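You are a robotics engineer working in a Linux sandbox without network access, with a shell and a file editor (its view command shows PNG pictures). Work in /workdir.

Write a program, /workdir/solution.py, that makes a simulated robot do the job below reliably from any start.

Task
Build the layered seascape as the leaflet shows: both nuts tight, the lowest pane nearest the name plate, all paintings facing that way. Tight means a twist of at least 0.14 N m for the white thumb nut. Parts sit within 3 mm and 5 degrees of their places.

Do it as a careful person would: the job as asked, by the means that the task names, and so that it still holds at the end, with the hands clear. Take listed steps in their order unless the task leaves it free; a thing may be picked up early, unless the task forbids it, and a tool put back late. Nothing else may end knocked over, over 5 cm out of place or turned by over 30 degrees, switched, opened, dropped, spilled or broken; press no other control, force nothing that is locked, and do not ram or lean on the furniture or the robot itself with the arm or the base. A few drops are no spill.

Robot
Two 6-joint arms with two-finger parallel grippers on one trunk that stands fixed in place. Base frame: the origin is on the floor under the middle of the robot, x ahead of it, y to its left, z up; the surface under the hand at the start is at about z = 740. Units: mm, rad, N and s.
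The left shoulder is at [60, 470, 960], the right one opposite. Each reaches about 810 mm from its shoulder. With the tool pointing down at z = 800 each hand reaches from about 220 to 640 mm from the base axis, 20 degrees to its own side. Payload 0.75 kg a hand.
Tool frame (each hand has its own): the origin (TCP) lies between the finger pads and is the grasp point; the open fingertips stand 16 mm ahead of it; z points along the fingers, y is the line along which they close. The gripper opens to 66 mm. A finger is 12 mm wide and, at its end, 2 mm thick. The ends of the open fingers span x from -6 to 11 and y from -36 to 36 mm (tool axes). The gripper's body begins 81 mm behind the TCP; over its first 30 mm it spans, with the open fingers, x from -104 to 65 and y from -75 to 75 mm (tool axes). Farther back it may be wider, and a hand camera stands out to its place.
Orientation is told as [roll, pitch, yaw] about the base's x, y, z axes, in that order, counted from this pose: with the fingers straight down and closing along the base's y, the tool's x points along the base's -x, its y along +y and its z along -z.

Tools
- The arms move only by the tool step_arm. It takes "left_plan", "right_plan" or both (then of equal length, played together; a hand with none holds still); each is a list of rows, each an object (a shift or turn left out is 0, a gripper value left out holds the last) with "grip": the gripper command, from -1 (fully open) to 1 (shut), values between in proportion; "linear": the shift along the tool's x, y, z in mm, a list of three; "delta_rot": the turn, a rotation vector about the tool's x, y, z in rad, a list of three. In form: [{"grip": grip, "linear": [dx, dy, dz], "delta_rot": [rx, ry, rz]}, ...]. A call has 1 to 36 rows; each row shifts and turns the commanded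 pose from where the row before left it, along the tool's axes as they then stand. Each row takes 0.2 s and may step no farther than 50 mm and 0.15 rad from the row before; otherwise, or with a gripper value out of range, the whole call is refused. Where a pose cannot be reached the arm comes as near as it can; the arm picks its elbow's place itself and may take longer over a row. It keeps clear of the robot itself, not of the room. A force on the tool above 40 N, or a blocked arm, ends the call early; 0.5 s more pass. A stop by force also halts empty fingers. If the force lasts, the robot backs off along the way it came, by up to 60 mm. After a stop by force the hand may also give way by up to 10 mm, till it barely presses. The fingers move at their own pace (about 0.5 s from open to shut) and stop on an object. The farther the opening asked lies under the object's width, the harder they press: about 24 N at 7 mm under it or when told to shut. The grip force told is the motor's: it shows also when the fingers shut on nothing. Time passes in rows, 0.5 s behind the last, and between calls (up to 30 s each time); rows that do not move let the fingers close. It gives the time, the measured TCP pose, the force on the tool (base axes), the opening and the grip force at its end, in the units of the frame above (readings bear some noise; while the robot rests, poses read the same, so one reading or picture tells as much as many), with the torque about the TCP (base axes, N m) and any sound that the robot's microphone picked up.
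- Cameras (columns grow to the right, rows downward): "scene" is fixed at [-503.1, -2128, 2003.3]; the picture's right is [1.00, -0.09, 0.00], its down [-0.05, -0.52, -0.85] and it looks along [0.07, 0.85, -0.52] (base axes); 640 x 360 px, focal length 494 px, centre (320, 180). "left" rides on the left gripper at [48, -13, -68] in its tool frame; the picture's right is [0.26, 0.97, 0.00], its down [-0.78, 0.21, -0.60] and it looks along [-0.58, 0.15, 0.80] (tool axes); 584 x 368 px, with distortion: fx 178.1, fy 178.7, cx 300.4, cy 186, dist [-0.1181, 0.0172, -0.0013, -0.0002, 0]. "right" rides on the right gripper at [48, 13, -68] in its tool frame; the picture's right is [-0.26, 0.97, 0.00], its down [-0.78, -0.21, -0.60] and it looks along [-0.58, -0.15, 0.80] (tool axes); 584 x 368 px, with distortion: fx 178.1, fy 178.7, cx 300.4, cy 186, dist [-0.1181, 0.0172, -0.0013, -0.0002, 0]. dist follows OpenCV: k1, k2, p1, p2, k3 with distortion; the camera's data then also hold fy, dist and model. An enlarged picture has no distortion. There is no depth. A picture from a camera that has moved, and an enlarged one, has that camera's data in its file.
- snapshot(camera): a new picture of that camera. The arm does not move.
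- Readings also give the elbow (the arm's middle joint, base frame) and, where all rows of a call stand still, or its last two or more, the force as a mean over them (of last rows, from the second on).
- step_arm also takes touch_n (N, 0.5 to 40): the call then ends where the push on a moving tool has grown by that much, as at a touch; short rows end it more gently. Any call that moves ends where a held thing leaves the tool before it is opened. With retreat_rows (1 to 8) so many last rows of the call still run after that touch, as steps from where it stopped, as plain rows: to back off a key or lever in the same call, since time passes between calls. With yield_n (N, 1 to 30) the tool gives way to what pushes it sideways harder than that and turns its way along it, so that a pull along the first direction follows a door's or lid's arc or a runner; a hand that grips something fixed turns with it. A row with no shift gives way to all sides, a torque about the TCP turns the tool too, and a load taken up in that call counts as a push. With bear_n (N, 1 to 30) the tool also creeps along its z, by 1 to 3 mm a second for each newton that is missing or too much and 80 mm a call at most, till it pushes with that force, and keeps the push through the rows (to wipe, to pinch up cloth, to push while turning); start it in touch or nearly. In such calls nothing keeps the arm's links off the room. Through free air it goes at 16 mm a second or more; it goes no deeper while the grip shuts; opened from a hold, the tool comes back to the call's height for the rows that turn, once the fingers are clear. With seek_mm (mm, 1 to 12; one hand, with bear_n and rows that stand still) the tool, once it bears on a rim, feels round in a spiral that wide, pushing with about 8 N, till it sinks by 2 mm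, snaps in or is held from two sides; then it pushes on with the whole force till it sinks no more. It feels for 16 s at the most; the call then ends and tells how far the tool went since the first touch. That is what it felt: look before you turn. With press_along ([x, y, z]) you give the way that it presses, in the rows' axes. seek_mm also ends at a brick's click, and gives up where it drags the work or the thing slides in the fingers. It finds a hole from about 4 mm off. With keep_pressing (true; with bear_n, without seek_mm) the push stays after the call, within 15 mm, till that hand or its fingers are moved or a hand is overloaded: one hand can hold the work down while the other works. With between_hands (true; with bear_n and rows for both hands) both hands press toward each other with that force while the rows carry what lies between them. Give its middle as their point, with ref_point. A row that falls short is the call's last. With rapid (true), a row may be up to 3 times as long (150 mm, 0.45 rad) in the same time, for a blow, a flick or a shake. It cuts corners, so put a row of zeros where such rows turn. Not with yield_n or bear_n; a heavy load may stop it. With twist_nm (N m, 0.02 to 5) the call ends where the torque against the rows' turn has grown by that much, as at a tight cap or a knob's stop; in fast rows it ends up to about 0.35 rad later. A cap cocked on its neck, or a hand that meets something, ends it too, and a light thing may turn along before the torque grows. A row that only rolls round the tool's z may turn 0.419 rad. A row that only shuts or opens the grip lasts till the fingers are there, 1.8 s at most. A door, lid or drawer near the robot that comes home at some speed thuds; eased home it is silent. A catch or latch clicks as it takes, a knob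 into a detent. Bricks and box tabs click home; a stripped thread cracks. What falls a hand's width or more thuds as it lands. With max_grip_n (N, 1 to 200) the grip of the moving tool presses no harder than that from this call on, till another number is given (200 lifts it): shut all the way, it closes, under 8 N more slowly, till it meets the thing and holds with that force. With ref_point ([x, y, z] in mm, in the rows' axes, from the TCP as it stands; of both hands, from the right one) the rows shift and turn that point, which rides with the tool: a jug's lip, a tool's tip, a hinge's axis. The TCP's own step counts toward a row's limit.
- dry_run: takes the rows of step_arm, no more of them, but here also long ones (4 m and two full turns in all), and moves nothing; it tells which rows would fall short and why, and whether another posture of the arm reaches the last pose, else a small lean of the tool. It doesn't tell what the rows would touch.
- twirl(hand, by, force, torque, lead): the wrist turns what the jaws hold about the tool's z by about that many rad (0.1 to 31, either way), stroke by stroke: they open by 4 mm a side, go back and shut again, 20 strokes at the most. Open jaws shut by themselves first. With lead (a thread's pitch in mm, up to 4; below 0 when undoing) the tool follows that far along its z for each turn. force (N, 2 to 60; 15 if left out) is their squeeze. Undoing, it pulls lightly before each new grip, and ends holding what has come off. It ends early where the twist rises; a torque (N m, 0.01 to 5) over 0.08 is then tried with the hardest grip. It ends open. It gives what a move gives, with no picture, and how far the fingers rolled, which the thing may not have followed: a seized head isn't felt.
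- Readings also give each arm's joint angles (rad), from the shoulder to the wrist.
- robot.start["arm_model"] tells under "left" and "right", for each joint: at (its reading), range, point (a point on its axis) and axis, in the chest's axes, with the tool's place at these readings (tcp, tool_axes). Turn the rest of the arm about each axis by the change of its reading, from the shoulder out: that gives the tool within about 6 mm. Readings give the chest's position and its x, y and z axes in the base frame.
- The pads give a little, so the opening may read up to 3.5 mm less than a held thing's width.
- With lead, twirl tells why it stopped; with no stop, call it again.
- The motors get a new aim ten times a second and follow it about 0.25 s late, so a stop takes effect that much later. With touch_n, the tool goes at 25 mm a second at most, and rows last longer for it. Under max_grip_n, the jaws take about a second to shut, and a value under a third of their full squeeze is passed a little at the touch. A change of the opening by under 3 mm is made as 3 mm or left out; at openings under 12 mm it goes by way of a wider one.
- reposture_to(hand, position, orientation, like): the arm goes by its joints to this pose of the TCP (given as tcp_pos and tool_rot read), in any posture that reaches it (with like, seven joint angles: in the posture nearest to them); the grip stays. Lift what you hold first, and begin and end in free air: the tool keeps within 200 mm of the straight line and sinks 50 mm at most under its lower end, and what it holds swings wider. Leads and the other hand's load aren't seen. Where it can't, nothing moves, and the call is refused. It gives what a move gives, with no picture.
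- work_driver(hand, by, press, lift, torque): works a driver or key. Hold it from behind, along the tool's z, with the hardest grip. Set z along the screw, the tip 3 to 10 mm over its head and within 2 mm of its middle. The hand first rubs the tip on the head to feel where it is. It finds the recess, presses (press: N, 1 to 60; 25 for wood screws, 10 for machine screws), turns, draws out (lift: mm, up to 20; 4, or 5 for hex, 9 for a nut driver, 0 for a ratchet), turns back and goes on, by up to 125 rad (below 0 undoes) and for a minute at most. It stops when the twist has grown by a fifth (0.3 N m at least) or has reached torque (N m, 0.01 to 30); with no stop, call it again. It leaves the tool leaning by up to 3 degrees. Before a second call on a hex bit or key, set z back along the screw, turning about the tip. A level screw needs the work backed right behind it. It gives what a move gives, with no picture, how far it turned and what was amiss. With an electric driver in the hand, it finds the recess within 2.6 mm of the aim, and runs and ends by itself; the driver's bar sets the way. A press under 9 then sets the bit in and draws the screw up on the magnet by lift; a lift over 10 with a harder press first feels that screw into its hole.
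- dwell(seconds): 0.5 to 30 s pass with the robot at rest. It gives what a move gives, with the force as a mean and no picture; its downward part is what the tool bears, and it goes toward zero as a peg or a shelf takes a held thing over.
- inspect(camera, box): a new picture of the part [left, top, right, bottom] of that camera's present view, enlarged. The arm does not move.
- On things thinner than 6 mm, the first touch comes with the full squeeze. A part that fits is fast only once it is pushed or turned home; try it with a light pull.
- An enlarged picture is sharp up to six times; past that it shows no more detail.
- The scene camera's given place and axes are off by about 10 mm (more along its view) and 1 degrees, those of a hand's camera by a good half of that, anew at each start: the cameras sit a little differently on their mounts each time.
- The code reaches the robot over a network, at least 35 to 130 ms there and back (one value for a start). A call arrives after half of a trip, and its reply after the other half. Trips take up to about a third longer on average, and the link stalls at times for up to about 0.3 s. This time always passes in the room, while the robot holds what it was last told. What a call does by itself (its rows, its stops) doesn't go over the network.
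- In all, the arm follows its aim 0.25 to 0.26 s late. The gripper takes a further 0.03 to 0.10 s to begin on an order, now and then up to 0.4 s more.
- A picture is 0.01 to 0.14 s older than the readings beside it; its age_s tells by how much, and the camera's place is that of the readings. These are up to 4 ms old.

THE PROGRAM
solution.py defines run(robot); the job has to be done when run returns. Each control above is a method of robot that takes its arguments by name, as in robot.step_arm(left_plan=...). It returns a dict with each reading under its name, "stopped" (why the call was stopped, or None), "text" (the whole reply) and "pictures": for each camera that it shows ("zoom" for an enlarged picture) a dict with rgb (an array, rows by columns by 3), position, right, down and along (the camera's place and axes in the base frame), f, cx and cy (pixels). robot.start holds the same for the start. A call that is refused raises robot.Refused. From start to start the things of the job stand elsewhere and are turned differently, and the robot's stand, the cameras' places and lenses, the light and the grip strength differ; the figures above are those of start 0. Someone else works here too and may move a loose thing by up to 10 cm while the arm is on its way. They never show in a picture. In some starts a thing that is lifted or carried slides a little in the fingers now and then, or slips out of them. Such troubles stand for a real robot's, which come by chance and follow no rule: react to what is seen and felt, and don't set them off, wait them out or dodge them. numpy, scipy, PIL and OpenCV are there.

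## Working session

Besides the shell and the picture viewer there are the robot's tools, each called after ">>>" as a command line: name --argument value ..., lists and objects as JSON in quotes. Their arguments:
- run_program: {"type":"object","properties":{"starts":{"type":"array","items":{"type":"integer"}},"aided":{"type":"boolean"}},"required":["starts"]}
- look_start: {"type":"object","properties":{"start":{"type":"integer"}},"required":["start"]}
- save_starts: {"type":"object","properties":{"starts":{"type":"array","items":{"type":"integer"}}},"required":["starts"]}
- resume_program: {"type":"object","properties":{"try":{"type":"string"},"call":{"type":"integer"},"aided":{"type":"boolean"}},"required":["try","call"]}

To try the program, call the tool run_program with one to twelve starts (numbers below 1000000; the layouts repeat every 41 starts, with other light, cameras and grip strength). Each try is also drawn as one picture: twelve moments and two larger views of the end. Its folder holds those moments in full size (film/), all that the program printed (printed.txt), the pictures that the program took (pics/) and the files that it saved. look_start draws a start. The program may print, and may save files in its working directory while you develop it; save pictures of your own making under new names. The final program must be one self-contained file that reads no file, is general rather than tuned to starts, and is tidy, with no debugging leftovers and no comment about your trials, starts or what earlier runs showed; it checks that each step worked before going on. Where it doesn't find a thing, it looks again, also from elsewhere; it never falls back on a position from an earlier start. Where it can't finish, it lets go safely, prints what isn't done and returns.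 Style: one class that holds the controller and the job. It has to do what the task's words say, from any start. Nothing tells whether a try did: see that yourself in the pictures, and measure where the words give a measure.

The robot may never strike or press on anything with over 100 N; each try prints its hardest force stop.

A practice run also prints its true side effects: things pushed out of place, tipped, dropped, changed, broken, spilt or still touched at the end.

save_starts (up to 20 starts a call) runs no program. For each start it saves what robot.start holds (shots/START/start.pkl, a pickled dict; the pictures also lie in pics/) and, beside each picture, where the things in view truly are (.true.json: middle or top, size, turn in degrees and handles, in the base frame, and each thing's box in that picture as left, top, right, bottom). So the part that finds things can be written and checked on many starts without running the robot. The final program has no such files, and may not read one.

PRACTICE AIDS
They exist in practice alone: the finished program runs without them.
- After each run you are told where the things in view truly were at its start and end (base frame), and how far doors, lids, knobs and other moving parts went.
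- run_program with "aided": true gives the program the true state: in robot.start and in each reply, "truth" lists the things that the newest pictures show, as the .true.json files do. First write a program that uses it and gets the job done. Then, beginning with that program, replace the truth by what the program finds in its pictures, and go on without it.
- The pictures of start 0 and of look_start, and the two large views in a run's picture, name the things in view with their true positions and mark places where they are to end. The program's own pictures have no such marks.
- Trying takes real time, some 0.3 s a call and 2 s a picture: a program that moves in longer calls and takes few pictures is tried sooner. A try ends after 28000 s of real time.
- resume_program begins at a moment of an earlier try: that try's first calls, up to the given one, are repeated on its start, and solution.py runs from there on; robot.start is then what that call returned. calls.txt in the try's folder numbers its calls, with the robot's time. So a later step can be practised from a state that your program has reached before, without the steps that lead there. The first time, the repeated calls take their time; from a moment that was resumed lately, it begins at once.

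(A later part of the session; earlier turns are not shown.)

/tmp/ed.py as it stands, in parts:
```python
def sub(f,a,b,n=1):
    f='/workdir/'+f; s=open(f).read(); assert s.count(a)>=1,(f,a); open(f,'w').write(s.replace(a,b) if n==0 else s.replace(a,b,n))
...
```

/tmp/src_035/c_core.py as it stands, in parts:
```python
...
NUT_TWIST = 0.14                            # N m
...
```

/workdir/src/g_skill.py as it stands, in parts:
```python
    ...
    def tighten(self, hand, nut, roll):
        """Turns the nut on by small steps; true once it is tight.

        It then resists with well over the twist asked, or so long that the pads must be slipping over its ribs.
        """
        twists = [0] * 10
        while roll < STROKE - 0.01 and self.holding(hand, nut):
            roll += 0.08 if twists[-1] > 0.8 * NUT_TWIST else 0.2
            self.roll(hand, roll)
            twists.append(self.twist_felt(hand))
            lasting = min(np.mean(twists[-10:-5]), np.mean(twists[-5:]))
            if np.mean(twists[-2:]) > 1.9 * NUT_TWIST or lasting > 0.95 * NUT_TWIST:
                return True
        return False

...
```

```bash
cd /workdir && cat src/e_find.py src/f_plan.py
```

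```text
    # ------------------------------------------------------------ finding things

    def top_view(self, views, height):
        """Log colours of the plane at this height as seen from above, and where they are known."""
        points = np.dstack([GRID, np.full(GRID.shape[:2], height)])
        layers, weights = [], []
        for view in views:
            camera, lens = self.camera(view), self.lens(view)
            local = carry(inv(camera), points)
            coarse = local[1::3, 1::3]
            shown = in_sight(view, coarse.reshape(-1, 3), lens, self.blockers(view, None))
            shown = cv2.resize(shown.reshape(coarse.shape[:2]).astype(np.uint8), GRID.shape[1::-1])
            feather = np.clip(cv2.distanceTransform(shown, cv2.DIST_L2, 3) / 6 - 0.3, 0, 1)
            steep = (camera[2, 3] - height) / norm(local, axis=2)
            weights.append(feather * steep ** 8 * (steep > 0.4))
            layers.append(np.log(sample(view.image, project(view, local, lens)) + 10))
        layers, weights = np.array(layers), np.array(weights)[..., None]
        total = weights.sum(0) + 1e-9
        rough = (layers * weights).sum(0) / total
        for layer, weight in zip(layers, weights[..., 0]):
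            if (weight > 0.05).any():
                layer -= np.median((layer - rough)[weight > 0.05], axis=0)
        return (layers * weights).sum(0) / total, total[..., 0] > 1e-4

    def match(self, thing, views, poses, shift, yaw, tilt=0.003):
        """Takes the thing to lie about at whichever of these poses the pictures bear out best, if any."""
        former, best = thing.pose, (-np.inf, None)
        for M in poses:
            thing.pose, spread, fits = M, resting(M, shift, yaw, tilt), []
            for view in views:
                fit = self.sight(view, thing.shape, lambda _: M, self.blockers(view, thing), spread)
                if self.telling(view, thing, fit):
                    fits.append((fit.size, fit.share, self.camera(view) @ fit.pose))
            merit = sum(size * (share - 0.5) for size, share, _ in fits)
            if merit > best[0] and sum(size * (share - thing.least_share - 0.1) for size, share, _ in fits) > 0:
                found = max(fits, key=lambda fit: fit[0])[2]
                best = merit, found if tilt > 0.01 else slid(M, found)
        if best[1] is None:
            thing.pose = former
            return False
        self.put(thing, None, best[1], resting(best[1], 1.5 * shift, yaw, tilt))
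        return any([self.see(view, thing) for view in views])

    def survey(self):
        """Pictures of the whole table from high up, in postures that also tell the arms' errors."""
        views = []
        for hand in SIDE:
            self.withdraw(hand)
        for hand, side in SIDE.items():
            if self.arms[hand].held is None:
                for x, y, z, yaw, ahead, out in SURVEY:
                    lean = radians([out * side, -ahead, 0])
                    self.travel(hand, pose(lean, (x, y * side, z)) @ spin(Z, radians(yaw * side)) @ DOWN, grip=-1)
                    views.append(self.photograph(hand))
                self.see_fingers(*views[-len(SURVEY):])
                self.withdraw(hand)
        return views

    def find_base(self, views):
        """Finds the base, but for a half turn."""
        spots = []
        for view in views:
            logs, known = self.top_view([view], FLOOR + DECK)
            spots += [(*spot, view) for spot in patches(np.clip(warmth(logs), 0, 1), known, (165, 165), 22,
                                                        radians(np.arange(0, 90, 15)), 1)]
        spots.sort(key=lambda spot: -spot[0])
        for _, x, y, yaw, view in spots:
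            if self.match(self.base, [view], flat(x, y, yaw + np.arange(4) * pi / 2), 8, 0.12):
                if sum(bool(self.see(spot[-1], self.base)) for spot in spots if spot[-1] is not view) >= 2:
                    return True
        self.base.pose = None
        return False

    def find_name_plate(self):
        """Turns the base's frame so that the name plate is toward its -x."""
        y, z = np.meshgrid(np.linspace(-1, 1, 15), np.linspace(5, 11, 4))
        patch = np.stack([np.full(y.size, -92), y.ravel(), z.ravel()], 1)
        for turn in sorted((0, pi), key=lambda turn: -np.cos(yaw_of(self.base.pose) + turn)) * 2:
            face = self.base.pose @ spin(Z, turn)
            view = self.view_from(carry(face, (-92, 0, 12)), 170, face[:3, 0] - Z)
            if view is None or not self.see(view, self.base, resting(self.base.pose, 2, 0.01)):
                continue
            tones = []
            for points in (patch * [1, 26, 1], patch * [1, 25, 1] + 62 * np.outer(np.sign(y), Y)):
                local = carry(inv(self.camera(view)) @ self.base.pose @ spin(Z, turn), points)
                local = local[in_sight(view, local, self.lens(view), self.blockers(view, None))]
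                if len(local) > 15:
                    colours = sample(view.image, project(view, local, self.lens(view))[None])
                    tones.append(np.median(warmth(np.log(colours + 10))))
            if len(tones) == 2 and tones[1] > 0.25 and not 0.45 < tones[0] / tones[1] < 0.7:
                half = spin(Z, turn + pi * (tones[0] > 0.6 * tones[1]))
                self.base.pose = self.base.pose @ half
                self.cov[self.base.block] = adjoint(half) @ self.cov[self.base.block]
                self.cov[:, self.base.block] = self.cov[:, self.base.block] @ adjoint(half).T
                return
        raise RuntimeError("the name plate can't be seen")

    def find_board(self, views):
        logs, known = self.top_view(views, FLOOR + 4)
        M = find_board(warmth(logs), known)
        self.put(self.board, None, M, resting(M, 4, 0.015))
        self.put(self.leaflet, self.board, LEAFLET_ON_BOARD, 0)
        for pane, (x, y) in zip(self.panes, HOLDERS):
            pane.origin = self.board, flat(x, y, -pi / 2, 0)
            self.put(pane, *pane.origin, IN_HOLDER + LEANING)
        return sum(bool(self.see(view, self.board)) for view in views) >= 3

    def spots(self, thing, views):
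        """Where the pictures show something like this thing, on the table or else on the base: x, y, yaw, height."""
        points = np.dstack([GRID, 0 * GRID[..., 0]])
        local = carry(inv(self.frame(self.board)), points)
        on_table = (local[..., 0] > -305) & (abs(local[..., 1]) < np.where(local[..., 0] < 50, 480, 405))
        on_base = (abs(carry(inv(self.base.pose), points)[..., :2]) < 115).all(2)
        size = np.ptp(thing.shape.corners, axis=0)[:2] - 4
        yaws = radians([0, 45] if thing.kind == "nut" else np.arange(0, 180, 6))
        twins = [self.frame(other)[:2, 3] for other in self.things
                 if other is not thing and other.name == thing.name and self.known(other)]
        for height, area, least, count in ((0, on_table, 0.05, 5), (DECK, on_base, 0.2, 2),
                                           (DECK + RAIL_HEIGHT, on_base, 0.2, 2)):
            logs, known = self.top_view(views, FLOOR + height + 12)
            known = cv2.erode((known & area).astype(np.uint8), np.ones((5, 5))) > 0
            for contrast, x, y, yaw in patches(thing.feature(logs), known, size, 3 + size[1] / 3.5, yaws, count):
                if contrast > least and all(norm(twin - (x, y)) > 20 for twin in twins):
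                    yield x, y, yaw, FLOOR + height

    def match_along(self, thing, view, tilt=0.003):
        """The notches of a rail and the lamps of the bar repeat: tries the loose part some of them farther along."""
        if thing.kind in ("rail", "bar") and thing.carrier is None:
            self.match(thing, [view], thing.pose @ move(np.outer(np.arange(-4, 5), PITCH * X)), 1.5, 0.015, tilt)

    def examine(self, thing, x, y, yaw, height, tilt=0.003, toward=-Z):
        """Looks at a spot from near by; true if the thing lies there, in any way.

        A second match about the place found settles which side is up.
        """
        length = np.ptp(thing.shape.corners, axis=0).max()
        spot, square = np.array([x, y, height]), box(-1, 1, -1, 1, 0, 0)
        view = self.view_from(spot + 12 * Z, 170 + length / 4, toward, spot + (35 + length / 4) * square)
        heights = {height} if height > FLOOR else set(np.minimum(self.ground(spot + 6 * square), FLOOR))
        for shift, turn in ((5, 0.12), (2.5, 0.04)):
            poses = []
            for roll, height in itertools.product(range(4), heights):
                turns = (0, pi) if thing.kind != "nut" else np.arange(12) * pi / 6 if roll == 1 else (0,)
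                poses += [flat(x, y, yaw + more, height) @ lying(thing.shape, roll) for more in turns]
            if view is None or not self.match(thing, [view], move(60 * tilt * Z) @ poses, shift, turn, tilt):
                return False
            self.match_along(thing, view, tilt)
            (x, y, _), yaw = carry(thing.pose, thing.shape.middle), yaw_of(thing.pose)
        return True

    def on_board(self, view, points):
        """The pixels of those of these points on the board that the picture shows."""
        points = carry(inv(self.camera(view)) @ self.frame(self.board), points)
        return project(view, points[in_sight(view, points, self.lens(view), [])], self.lens(view))

    def find_pane(self, pane, views, last):
        """Finds a pane that stands or has fallen near where it was last: first its main colour, then its edges.

        These may now be dim, with the painting under the glass.
        """
        def cover(poses):
            total = (np.minimum(carry(poses, shape.corners)[..., 2].min(1) - TABLE, 0) / 50
                     - (norm((poses - last)[:, :2, 3], axis=1) / 250) ** 2)
            for view, image in zip(views, images):
                M = inv(self.camera(view)) @ poses
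                ray = carry(M, shape.middle)
                facing = (ray * M[:, :3, 1]).sum(1) / norm(ray, axis=1)
                inside, outside = (sample(image, project(view, carry(M, points), self.lens(view))).mean(1)
                                   for points in (shape.painted, shape.border))
                total += abs(facing) * np.maximum(np.where(facing > 0, *(inside - 0.7 * outside).T) - 0.3, -0.1)
            return total

        shape, rng = pane.shape, np.random.default_rng(0)
        centre, shape.bold = move(shape.painted.mean(0)), 0.05
        felt = cloud(box(-260, 260, -370, 370, 0, 0), 20)
        images = [likeness(view, shape, self.on_board(view, felt), self.on_board(view, self.board.shape.cloud))
                  for view in views]
        x, y, yaw = rng.normal([*last[:2, 3], yaw_of(last)], [65, 65, 0.4], (4000, 3)).T
        poses = flat(x, y, yaw, FLOOR + rng.exponential(25, 4000)) @ spin(X, rng.uniform(-1.9, 1.9, 4000)) @ inv(centre)
        for size in np.geomspace(12, 1, 16):
            best = poses[np.argsort(-cover(poses))[:40]]
            steps = untwist(rng.normal(0, size * np.repeat([0.015, 0.7], 3), (20, 40, 6)))
            poses = np.vstack([best, *(best @ centre @ steps @ inv(centre))])
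        return self.match(pane, views, [last, best[0], best[0] @ centre @ spin(X, pi) @ inv(centre)], 4, 0.06, 0.06)

    def search(self, thing, views):
        """Finds a thing that lies on the table: in these pictures, or else in new ones of all the table."""
        last = self.frame(thing) if self.known(thing) else None
        for tilt in (0.003, 0.003, 0.12):
            thing.pose = None
            if thing is self.base:
                if self.find_base(views):
                    return self.find_name_plate()
            elif thing.kind == "pane":
                if self.find_pane(thing, views, last):
                    return
            elif views and any(self.examine(thing, *spot, tilt, toward)
                               for toward in (-Z, 0.6 * X - Z) for spot in self.spots(thing, views)):
                return
            views = self.survey()
        raise RuntimeError(f"the {thing.name} can't be found")

    def locate(self, thing):
        """Looks from several sides at the place where a thing is missed, and then searches for it.

        A loose part may have rolled over, and a loose pane is easily mistaken for its neighbours.
        """
        last, loose = self.frame(thing), thing.carrier is None and thing is not self.base
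        top = np.r_[carry(last, thing.shape.middle)[:2], carry(last, thing.shape.cloud)[:, 2].max()]
        ways, distance, views = np.array([X, Y, -Y, -X]) - 2.5 * Z, 250, []
        if thing.kind == "pane":
            ways, distance = carry(spin(Z, yaw_of(last)), np.array([Y, -Y, Y + X, Y - X]) - 1.5 * Z), 190
            if loose:
                top[2], distance = (top[2] + FLOOR) / 2, 210
        elif loose and self.examine(thing, *top[:2], yaw_of(last), FLOOR):
            return
        for view in filter(None, (self.view_from(top, distance, way) for way in ways)):
            views.append(view)
            if loose:
                self.see(view, self.board)
            elif thing is self.base:
                if self.check(view, thing) or self.match(thing, views, [last], 6, 0.08):
                    return
            elif self.check(view, thing.carrier) and self.see(view, thing, ASKEW + self.unrest(thing)):
                return
        self.search(thing, views)

    # ------------------------------------------------------------ planning

    def effort(self, hand, M):
        """How awkward a pose is for the arm; infinite where it can't be reached."""
        q, length = backward(hand, M) - self.state[self.arms[hand].block[ZEROS]], stretch(hand, M)
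        spare = np.minimum(q - JOINT_LOW, JOINT_HIGH - q).min(-1)
        cost = (np.maximum(length - 560, 0) / 20) ** 2 + (np.maximum(0.3 - spare, 0) / 0.17) ** 2
        for tool in self.arms[hand].failed:
            cost = cost + 5 * np.exp(-(((M - tool) / [0.4, 0.4, 0.4, 50]) ** 2).sum((-2, -1)))
        return np.where((length < REACH + 4) & (spare > 0) & (M[..., 0, 3] > 215), cost, np.inf)

    def efforts(self, hand, thing, poses):
        """How awkward each grasp of the thing is at each of these poses."""
        upward = (poses[:, None, 2:3] @ thing.grasps)[:, :, 0]
        steep, level = (0.5, 0.3) if thing.kind == "nut" else (0.3, 1)
        usable = np.nonzero((upward[..., 2] < -steep) & (abs(upward[..., 1]) < level))
        tools, pinch = poses[usable[0]] @ thing.grasps[usable[1]], carry(thing.grasps, PINCH)
        costs = np.full(upward.shape[:2], np.inf)
        costs[usable] = (np.maximum(self.effort(hand, tools), self.effort(hand, move(HOVER * Z) @ tools))
                         + (np.arccos(np.minimum(-tools[:, 2, 2], 1)) / 0.8) ** 2
                         + 20 * abs(tools[:, 2, 1]) - 0.5 * tools[:, 2, 0])
        return costs + (norm(pinch[:, :2], axis=1) / 30) ** 2 + (pinch[:, 2] - pinch[:, 2].min()) / 3

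    def stance(self, thing):
        """The pose in which the thing is taken, not below the ground.

        A pane has play in its slot: it is taken upright, or at the end of the arm's reach, leaning toward the robot.
        """
        M = self.frame(thing)
        if thing.kind == "pane" and isinstance(thing.carrier, Record):
            lean = np.clip((M[0, 3] - 625) / 500, 0, 0.07) * np.sign(M[0, 1])
            return M @ move(6 * Z) @ spin(X, lean - np.arctan2(M[2, 1], M[2, 2])) @ move(-6 * Z)
        if thing.kind == "pane":
            corners = carry(M, thing.shape.corners)
            return move((np.minimum(self.ground(corners), FLOOR) - corners[:, 2]).max(initial=0) * Z) @ M
        return M

    def hindrance(self, thing, tool, points):
        """The cost of what stands round a grasp, and the opening for it: where room is short, the fingers open less."""
        tools, best = move(np.outer([0, 15, HOVER], Z)) @ tool, (np.inf, None)
        for spread in SPREAD * np.array((3, 2, 1, 0.5) if thing.kind == "pane" else (1, 0.5)):
            cost = cramp(self.clearance(tools, thing.width + spread, points).min())
            if cost < best[0]:
                best = cost, thing.width + spread
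            if cost == 0:
                break
        return best

    def plan(self, thing, goals=None, extra=0, skip=()):
        """The best hand, grasp, opening and goal to take the thing, and in one go to one of these poses, if any."""
        start = self.stance(thing)
        costs = {hand: self.efforts(hand, thing, start[None]) + extra
                 + (0 if goals is None else self.efforts(hand, thing, goals)) for hand in SIDE if hand != thing.carrier}
        here = self.around(OTHER[thing.carrier]) if isinstance(thing.carrier, str) else self.obstacles(*skip)
        there, best = self.obstacles(thing, *skip), Record(cost=np.inf)
        for least, hand, number in sorted((least, hand, number) for hand in costs
                                          for number, least in enumerate(costs[hand].min(0))):
            if least >= best.cost:
                break
            grasp = thing.grasps[number]
            hindrance, opening = self.hindrance(thing, start @ grasp, here)
            cost = costs[hand][:, number] + hindrance
            for goal in np.argsort(cost)[:40]:
                if cost[goal] < best.cost and goals is not None:
                    tools = move(np.outer([10, 25, 45], Z)) @ goals[goal] @ grasp
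                    cost[goal] += cramp(self.clearance(tools, thing.width + SPREAD, there).min())
                if cost[goal] < best.cost:
                    best = Record(hand=hand, grasp=grasp, opening=opening, goal=goal, cost=cost[goal])
        return best

    def onward(self, thing, poses, goals, extra=0, hands=SIDE):
        """For each pose, the least effort of taking the thing from there to one of the goals."""
        return np.min([(self.efforts(hand, thing, poses) + (self.efforts(hand, thing, goals) + extra).min(0)).min(1)
                       for hand in hands], axis=0)

    def free_places(self, thing, avoid):
        """Poses on the felt where the thing can stand or a fallen nut can lie, and how much room it has at each."""
        def spread(rests, step):
            x, y = (a.ravel() for a in np.meshgrid(np.arange(-250, 50, step), np.arange(-340, 341, step)))
            return (flat(x, y, 0, 0)[:, None] @ rests.reshape(-1, 4, 4)).reshape(-1, 4, 4)
        local = spread(spin(Z, np.arange(0, 2 * pi, pi / 2 if thing.kind == "nut" else pi / 6)), 40)
        if thing.kind == "nut" and self.frame(thing)[2, 2] < 0.5:
            sides = lying(thing.shape, 1) @ spin(Z, np.arange(3) * pi / 3)
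            local = np.vstack([local, spread(spin(Z, np.arange(8) * pi / 4)[:, None] @ sides, 68),
                               spread(spin(Z, np.arange(4) * pi / 2) @ lying(thing.shape, 2), 68)])
        local = local[(abs(carry(local, thing.shape.corners)[..., :2]) < [268, 372]).all((1, 2))]
        poses = self.frame(self.board) @ local
        outline = carry(poses, np.unique(cloud(thing.shape.corners, 12) * [1, 1, 0], axis=0))[..., :2]
        room = KDTree(np.vstack([self.obstacles(thing), avoid])[:, :2]).query(outline)[0].min(1)
        return poses[room > 20], room[room > 20]

    def relay(self, thing, goals, extra, avoid):
        """A plan that takes the thing to a free place, from where it is easily taken on to one of the goals."""
        poses, room = self.free_places(thing, avoid)
        far = 150 - 120 * poses[:, 2, 2] + norm((poses - goals[0])[:, :2, 3], axis=1) / 20
        extra = np.minimum(extra, 100)
        later = np.minimum(self.onward(thing, poses, goals, extra), far) + (30 / room) ** 2
        for _ in range(10):
            plan = self.plan(thing, poses, later[:, None])
            if plan.cost == np.inf:
                break
            plan.place = poses[plan.goal]
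            rest, thing.pose = thing.pose, plan.place
            hindered = min(self.plan(thing, goals, extra).cost, far[plan.goal]) - later[plan.goal]
            thing.pose = rest
            if hindered < 1.5:
                break
            later[norm((poses - plan.place)[:, :3, 3], axis=1) < 1] += hindered
        return plan

    def scoop_way(self, pane, grasp, slope):
        """Tool poses: beside a lying pane, with the lower finger under its side, and raising that to this slope."""
        M = self.stance(pane)
        side = 60 * np.sign(grasp[0, 3]) * X
        rise = max(slope - np.arcsin(M[2, :3] @ side / 60), 0) * np.sign(side[0] * M[2, 1])
        raised = M @ move(-side) @ spin(Z, np.linspace(0, rise, 4)) @ move(side)
        edge, tool = carry(raised, side), raised[-1] @ grasp
        under = edge[0] + (SCOOP_OPENING - pane.width) / 2 * np.sign(tool[2, 1]) * tool[:3, 1]
        return move(np.vstack([under + M[:3, :3] @ (0.4 * side), under, edge[2:]]) - edge[-1]) @ tool

    def plan_scoop(self, pane, seat):
        """The best hand, grasp and slope to take up a lying pane, and where to offer it to the other hand."""
        x, y, z, yaw, tilt = (a.ravel() for a in np.meshgrid(
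            (330, 380), (-50, 0, 50), (930, 980), radians((-120, -90, -60, 60, 90, 120)), (-0.5, 0, 0.5)))
        meetings, options = flat(x, y, yaw, z) @ spin(Y, tilt), []
        for hand in SIDE:
            taking = self.onward(pane, meetings, seat[None], hands=[OTHER[hand]])
            for grasp in side_grasps(pane.shape.corners[:, 2].max()):
                low_wrist = np.maximum(1000 - carry(meetings @ grasp, -200 * Z)[:, 2], 0) / 50
                later = taking + self.effort(hand, meetings @ grasp) + low_wrist
                off_centre = abs(carry(grasp, PINCH) - pane.shape.middle) @ (0.5, 0, 0.03)
                for slope in radians((38, 48, 58)) if later.min() < np.inf else ():
                    way, meeting = self.scoop_way(pane, grasp, slope), meetings[later.argmin()]
                    cost = self.effort(hand, way).max() + later.min() + off_centre + 3 * slope
                    options.append(Record(cost=cost, hand=hand, grasp=grasp, slope=slope, way=way, meeting=meeting))
        points, best = self.obstacles(pane), Record(cost=np.inf)
        for option in sorted(options, key=lambda option: option.cost):
            if option.cost < best.cost:
                tools = np.vstack([move([HOVER * Z]) @ option.way[0], option.way])
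                gap = self.clearance(tools, SCOOP_OPENING, points).min()
                option.cost += cramp(gap) if gap > 2.5 else np.inf
                best = min(best, option, key=lambda option: option.cost)
        return best

    def way_home(self):
        """The base's poses from now till the hands reach its studs and slots from above."""
        def places(front, side):
            x, y = (a.ravel() for a in np.meshgrid(np.arange(front, -65, 15), np.arange(-side, side + 1, 15)))
            poses = np.vstack([way[-1:], self.frame(self.board) @ flat(x, y, 0, 0)])
            return poses, norm((poses - way[-1])[:, :2, 3], axis=1) / 100 + 1.5 * (np.arange(len(poses)) > 0)

        def spinning(thing, at):
            return np.min([(self.efforts(hand, thing, at) + upright_only(thing)).min(1) for hand in SIDE], axis=0)

        way = [self.base.pose]
        if abs(wrap(yaw_of(way[0]) - yaw_of(self.frame(self.board)))) > 0.35:
            poses, cost = places(-150, 60)
            way.append(poses[1 + np.argmin((cost + spinning(self.base, poses))[1:])])
        poses, cost = places(-178, 75)
        for nut, side in zip(self.nuts, (1, -1)):
            cost += 2 * np.minimum(spinning(nut, poses @ nut_seats(side)[0]), 60)
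        for number, pane in enumerate(self.panes):
            if pane.carrier is not self.base:
                cost += 0.5 * np.minimum(self.onward(pane, poses @ pane_seat(number), self.frame(pane)[None]), 60)
        return way + [poses[np.argmin(cost)]]
```

```bash
cd /workdir && python3 - <<'EOF'
exec(open('/tmp/ed.py').read())
sub('src/g_skill.py','''lasting > 0.95 * NUT_TWIST:
                return True''','''lasting > 0.95 * NUT_TWIST:
                print(f"A nut is tight: the twist on it has reached {max(twists):.2f} N m.")
                return True''')
EOF
./mk.sh j1 && cat cfg.json
```

```text
2253 solution.py
{"to":"true"}
```

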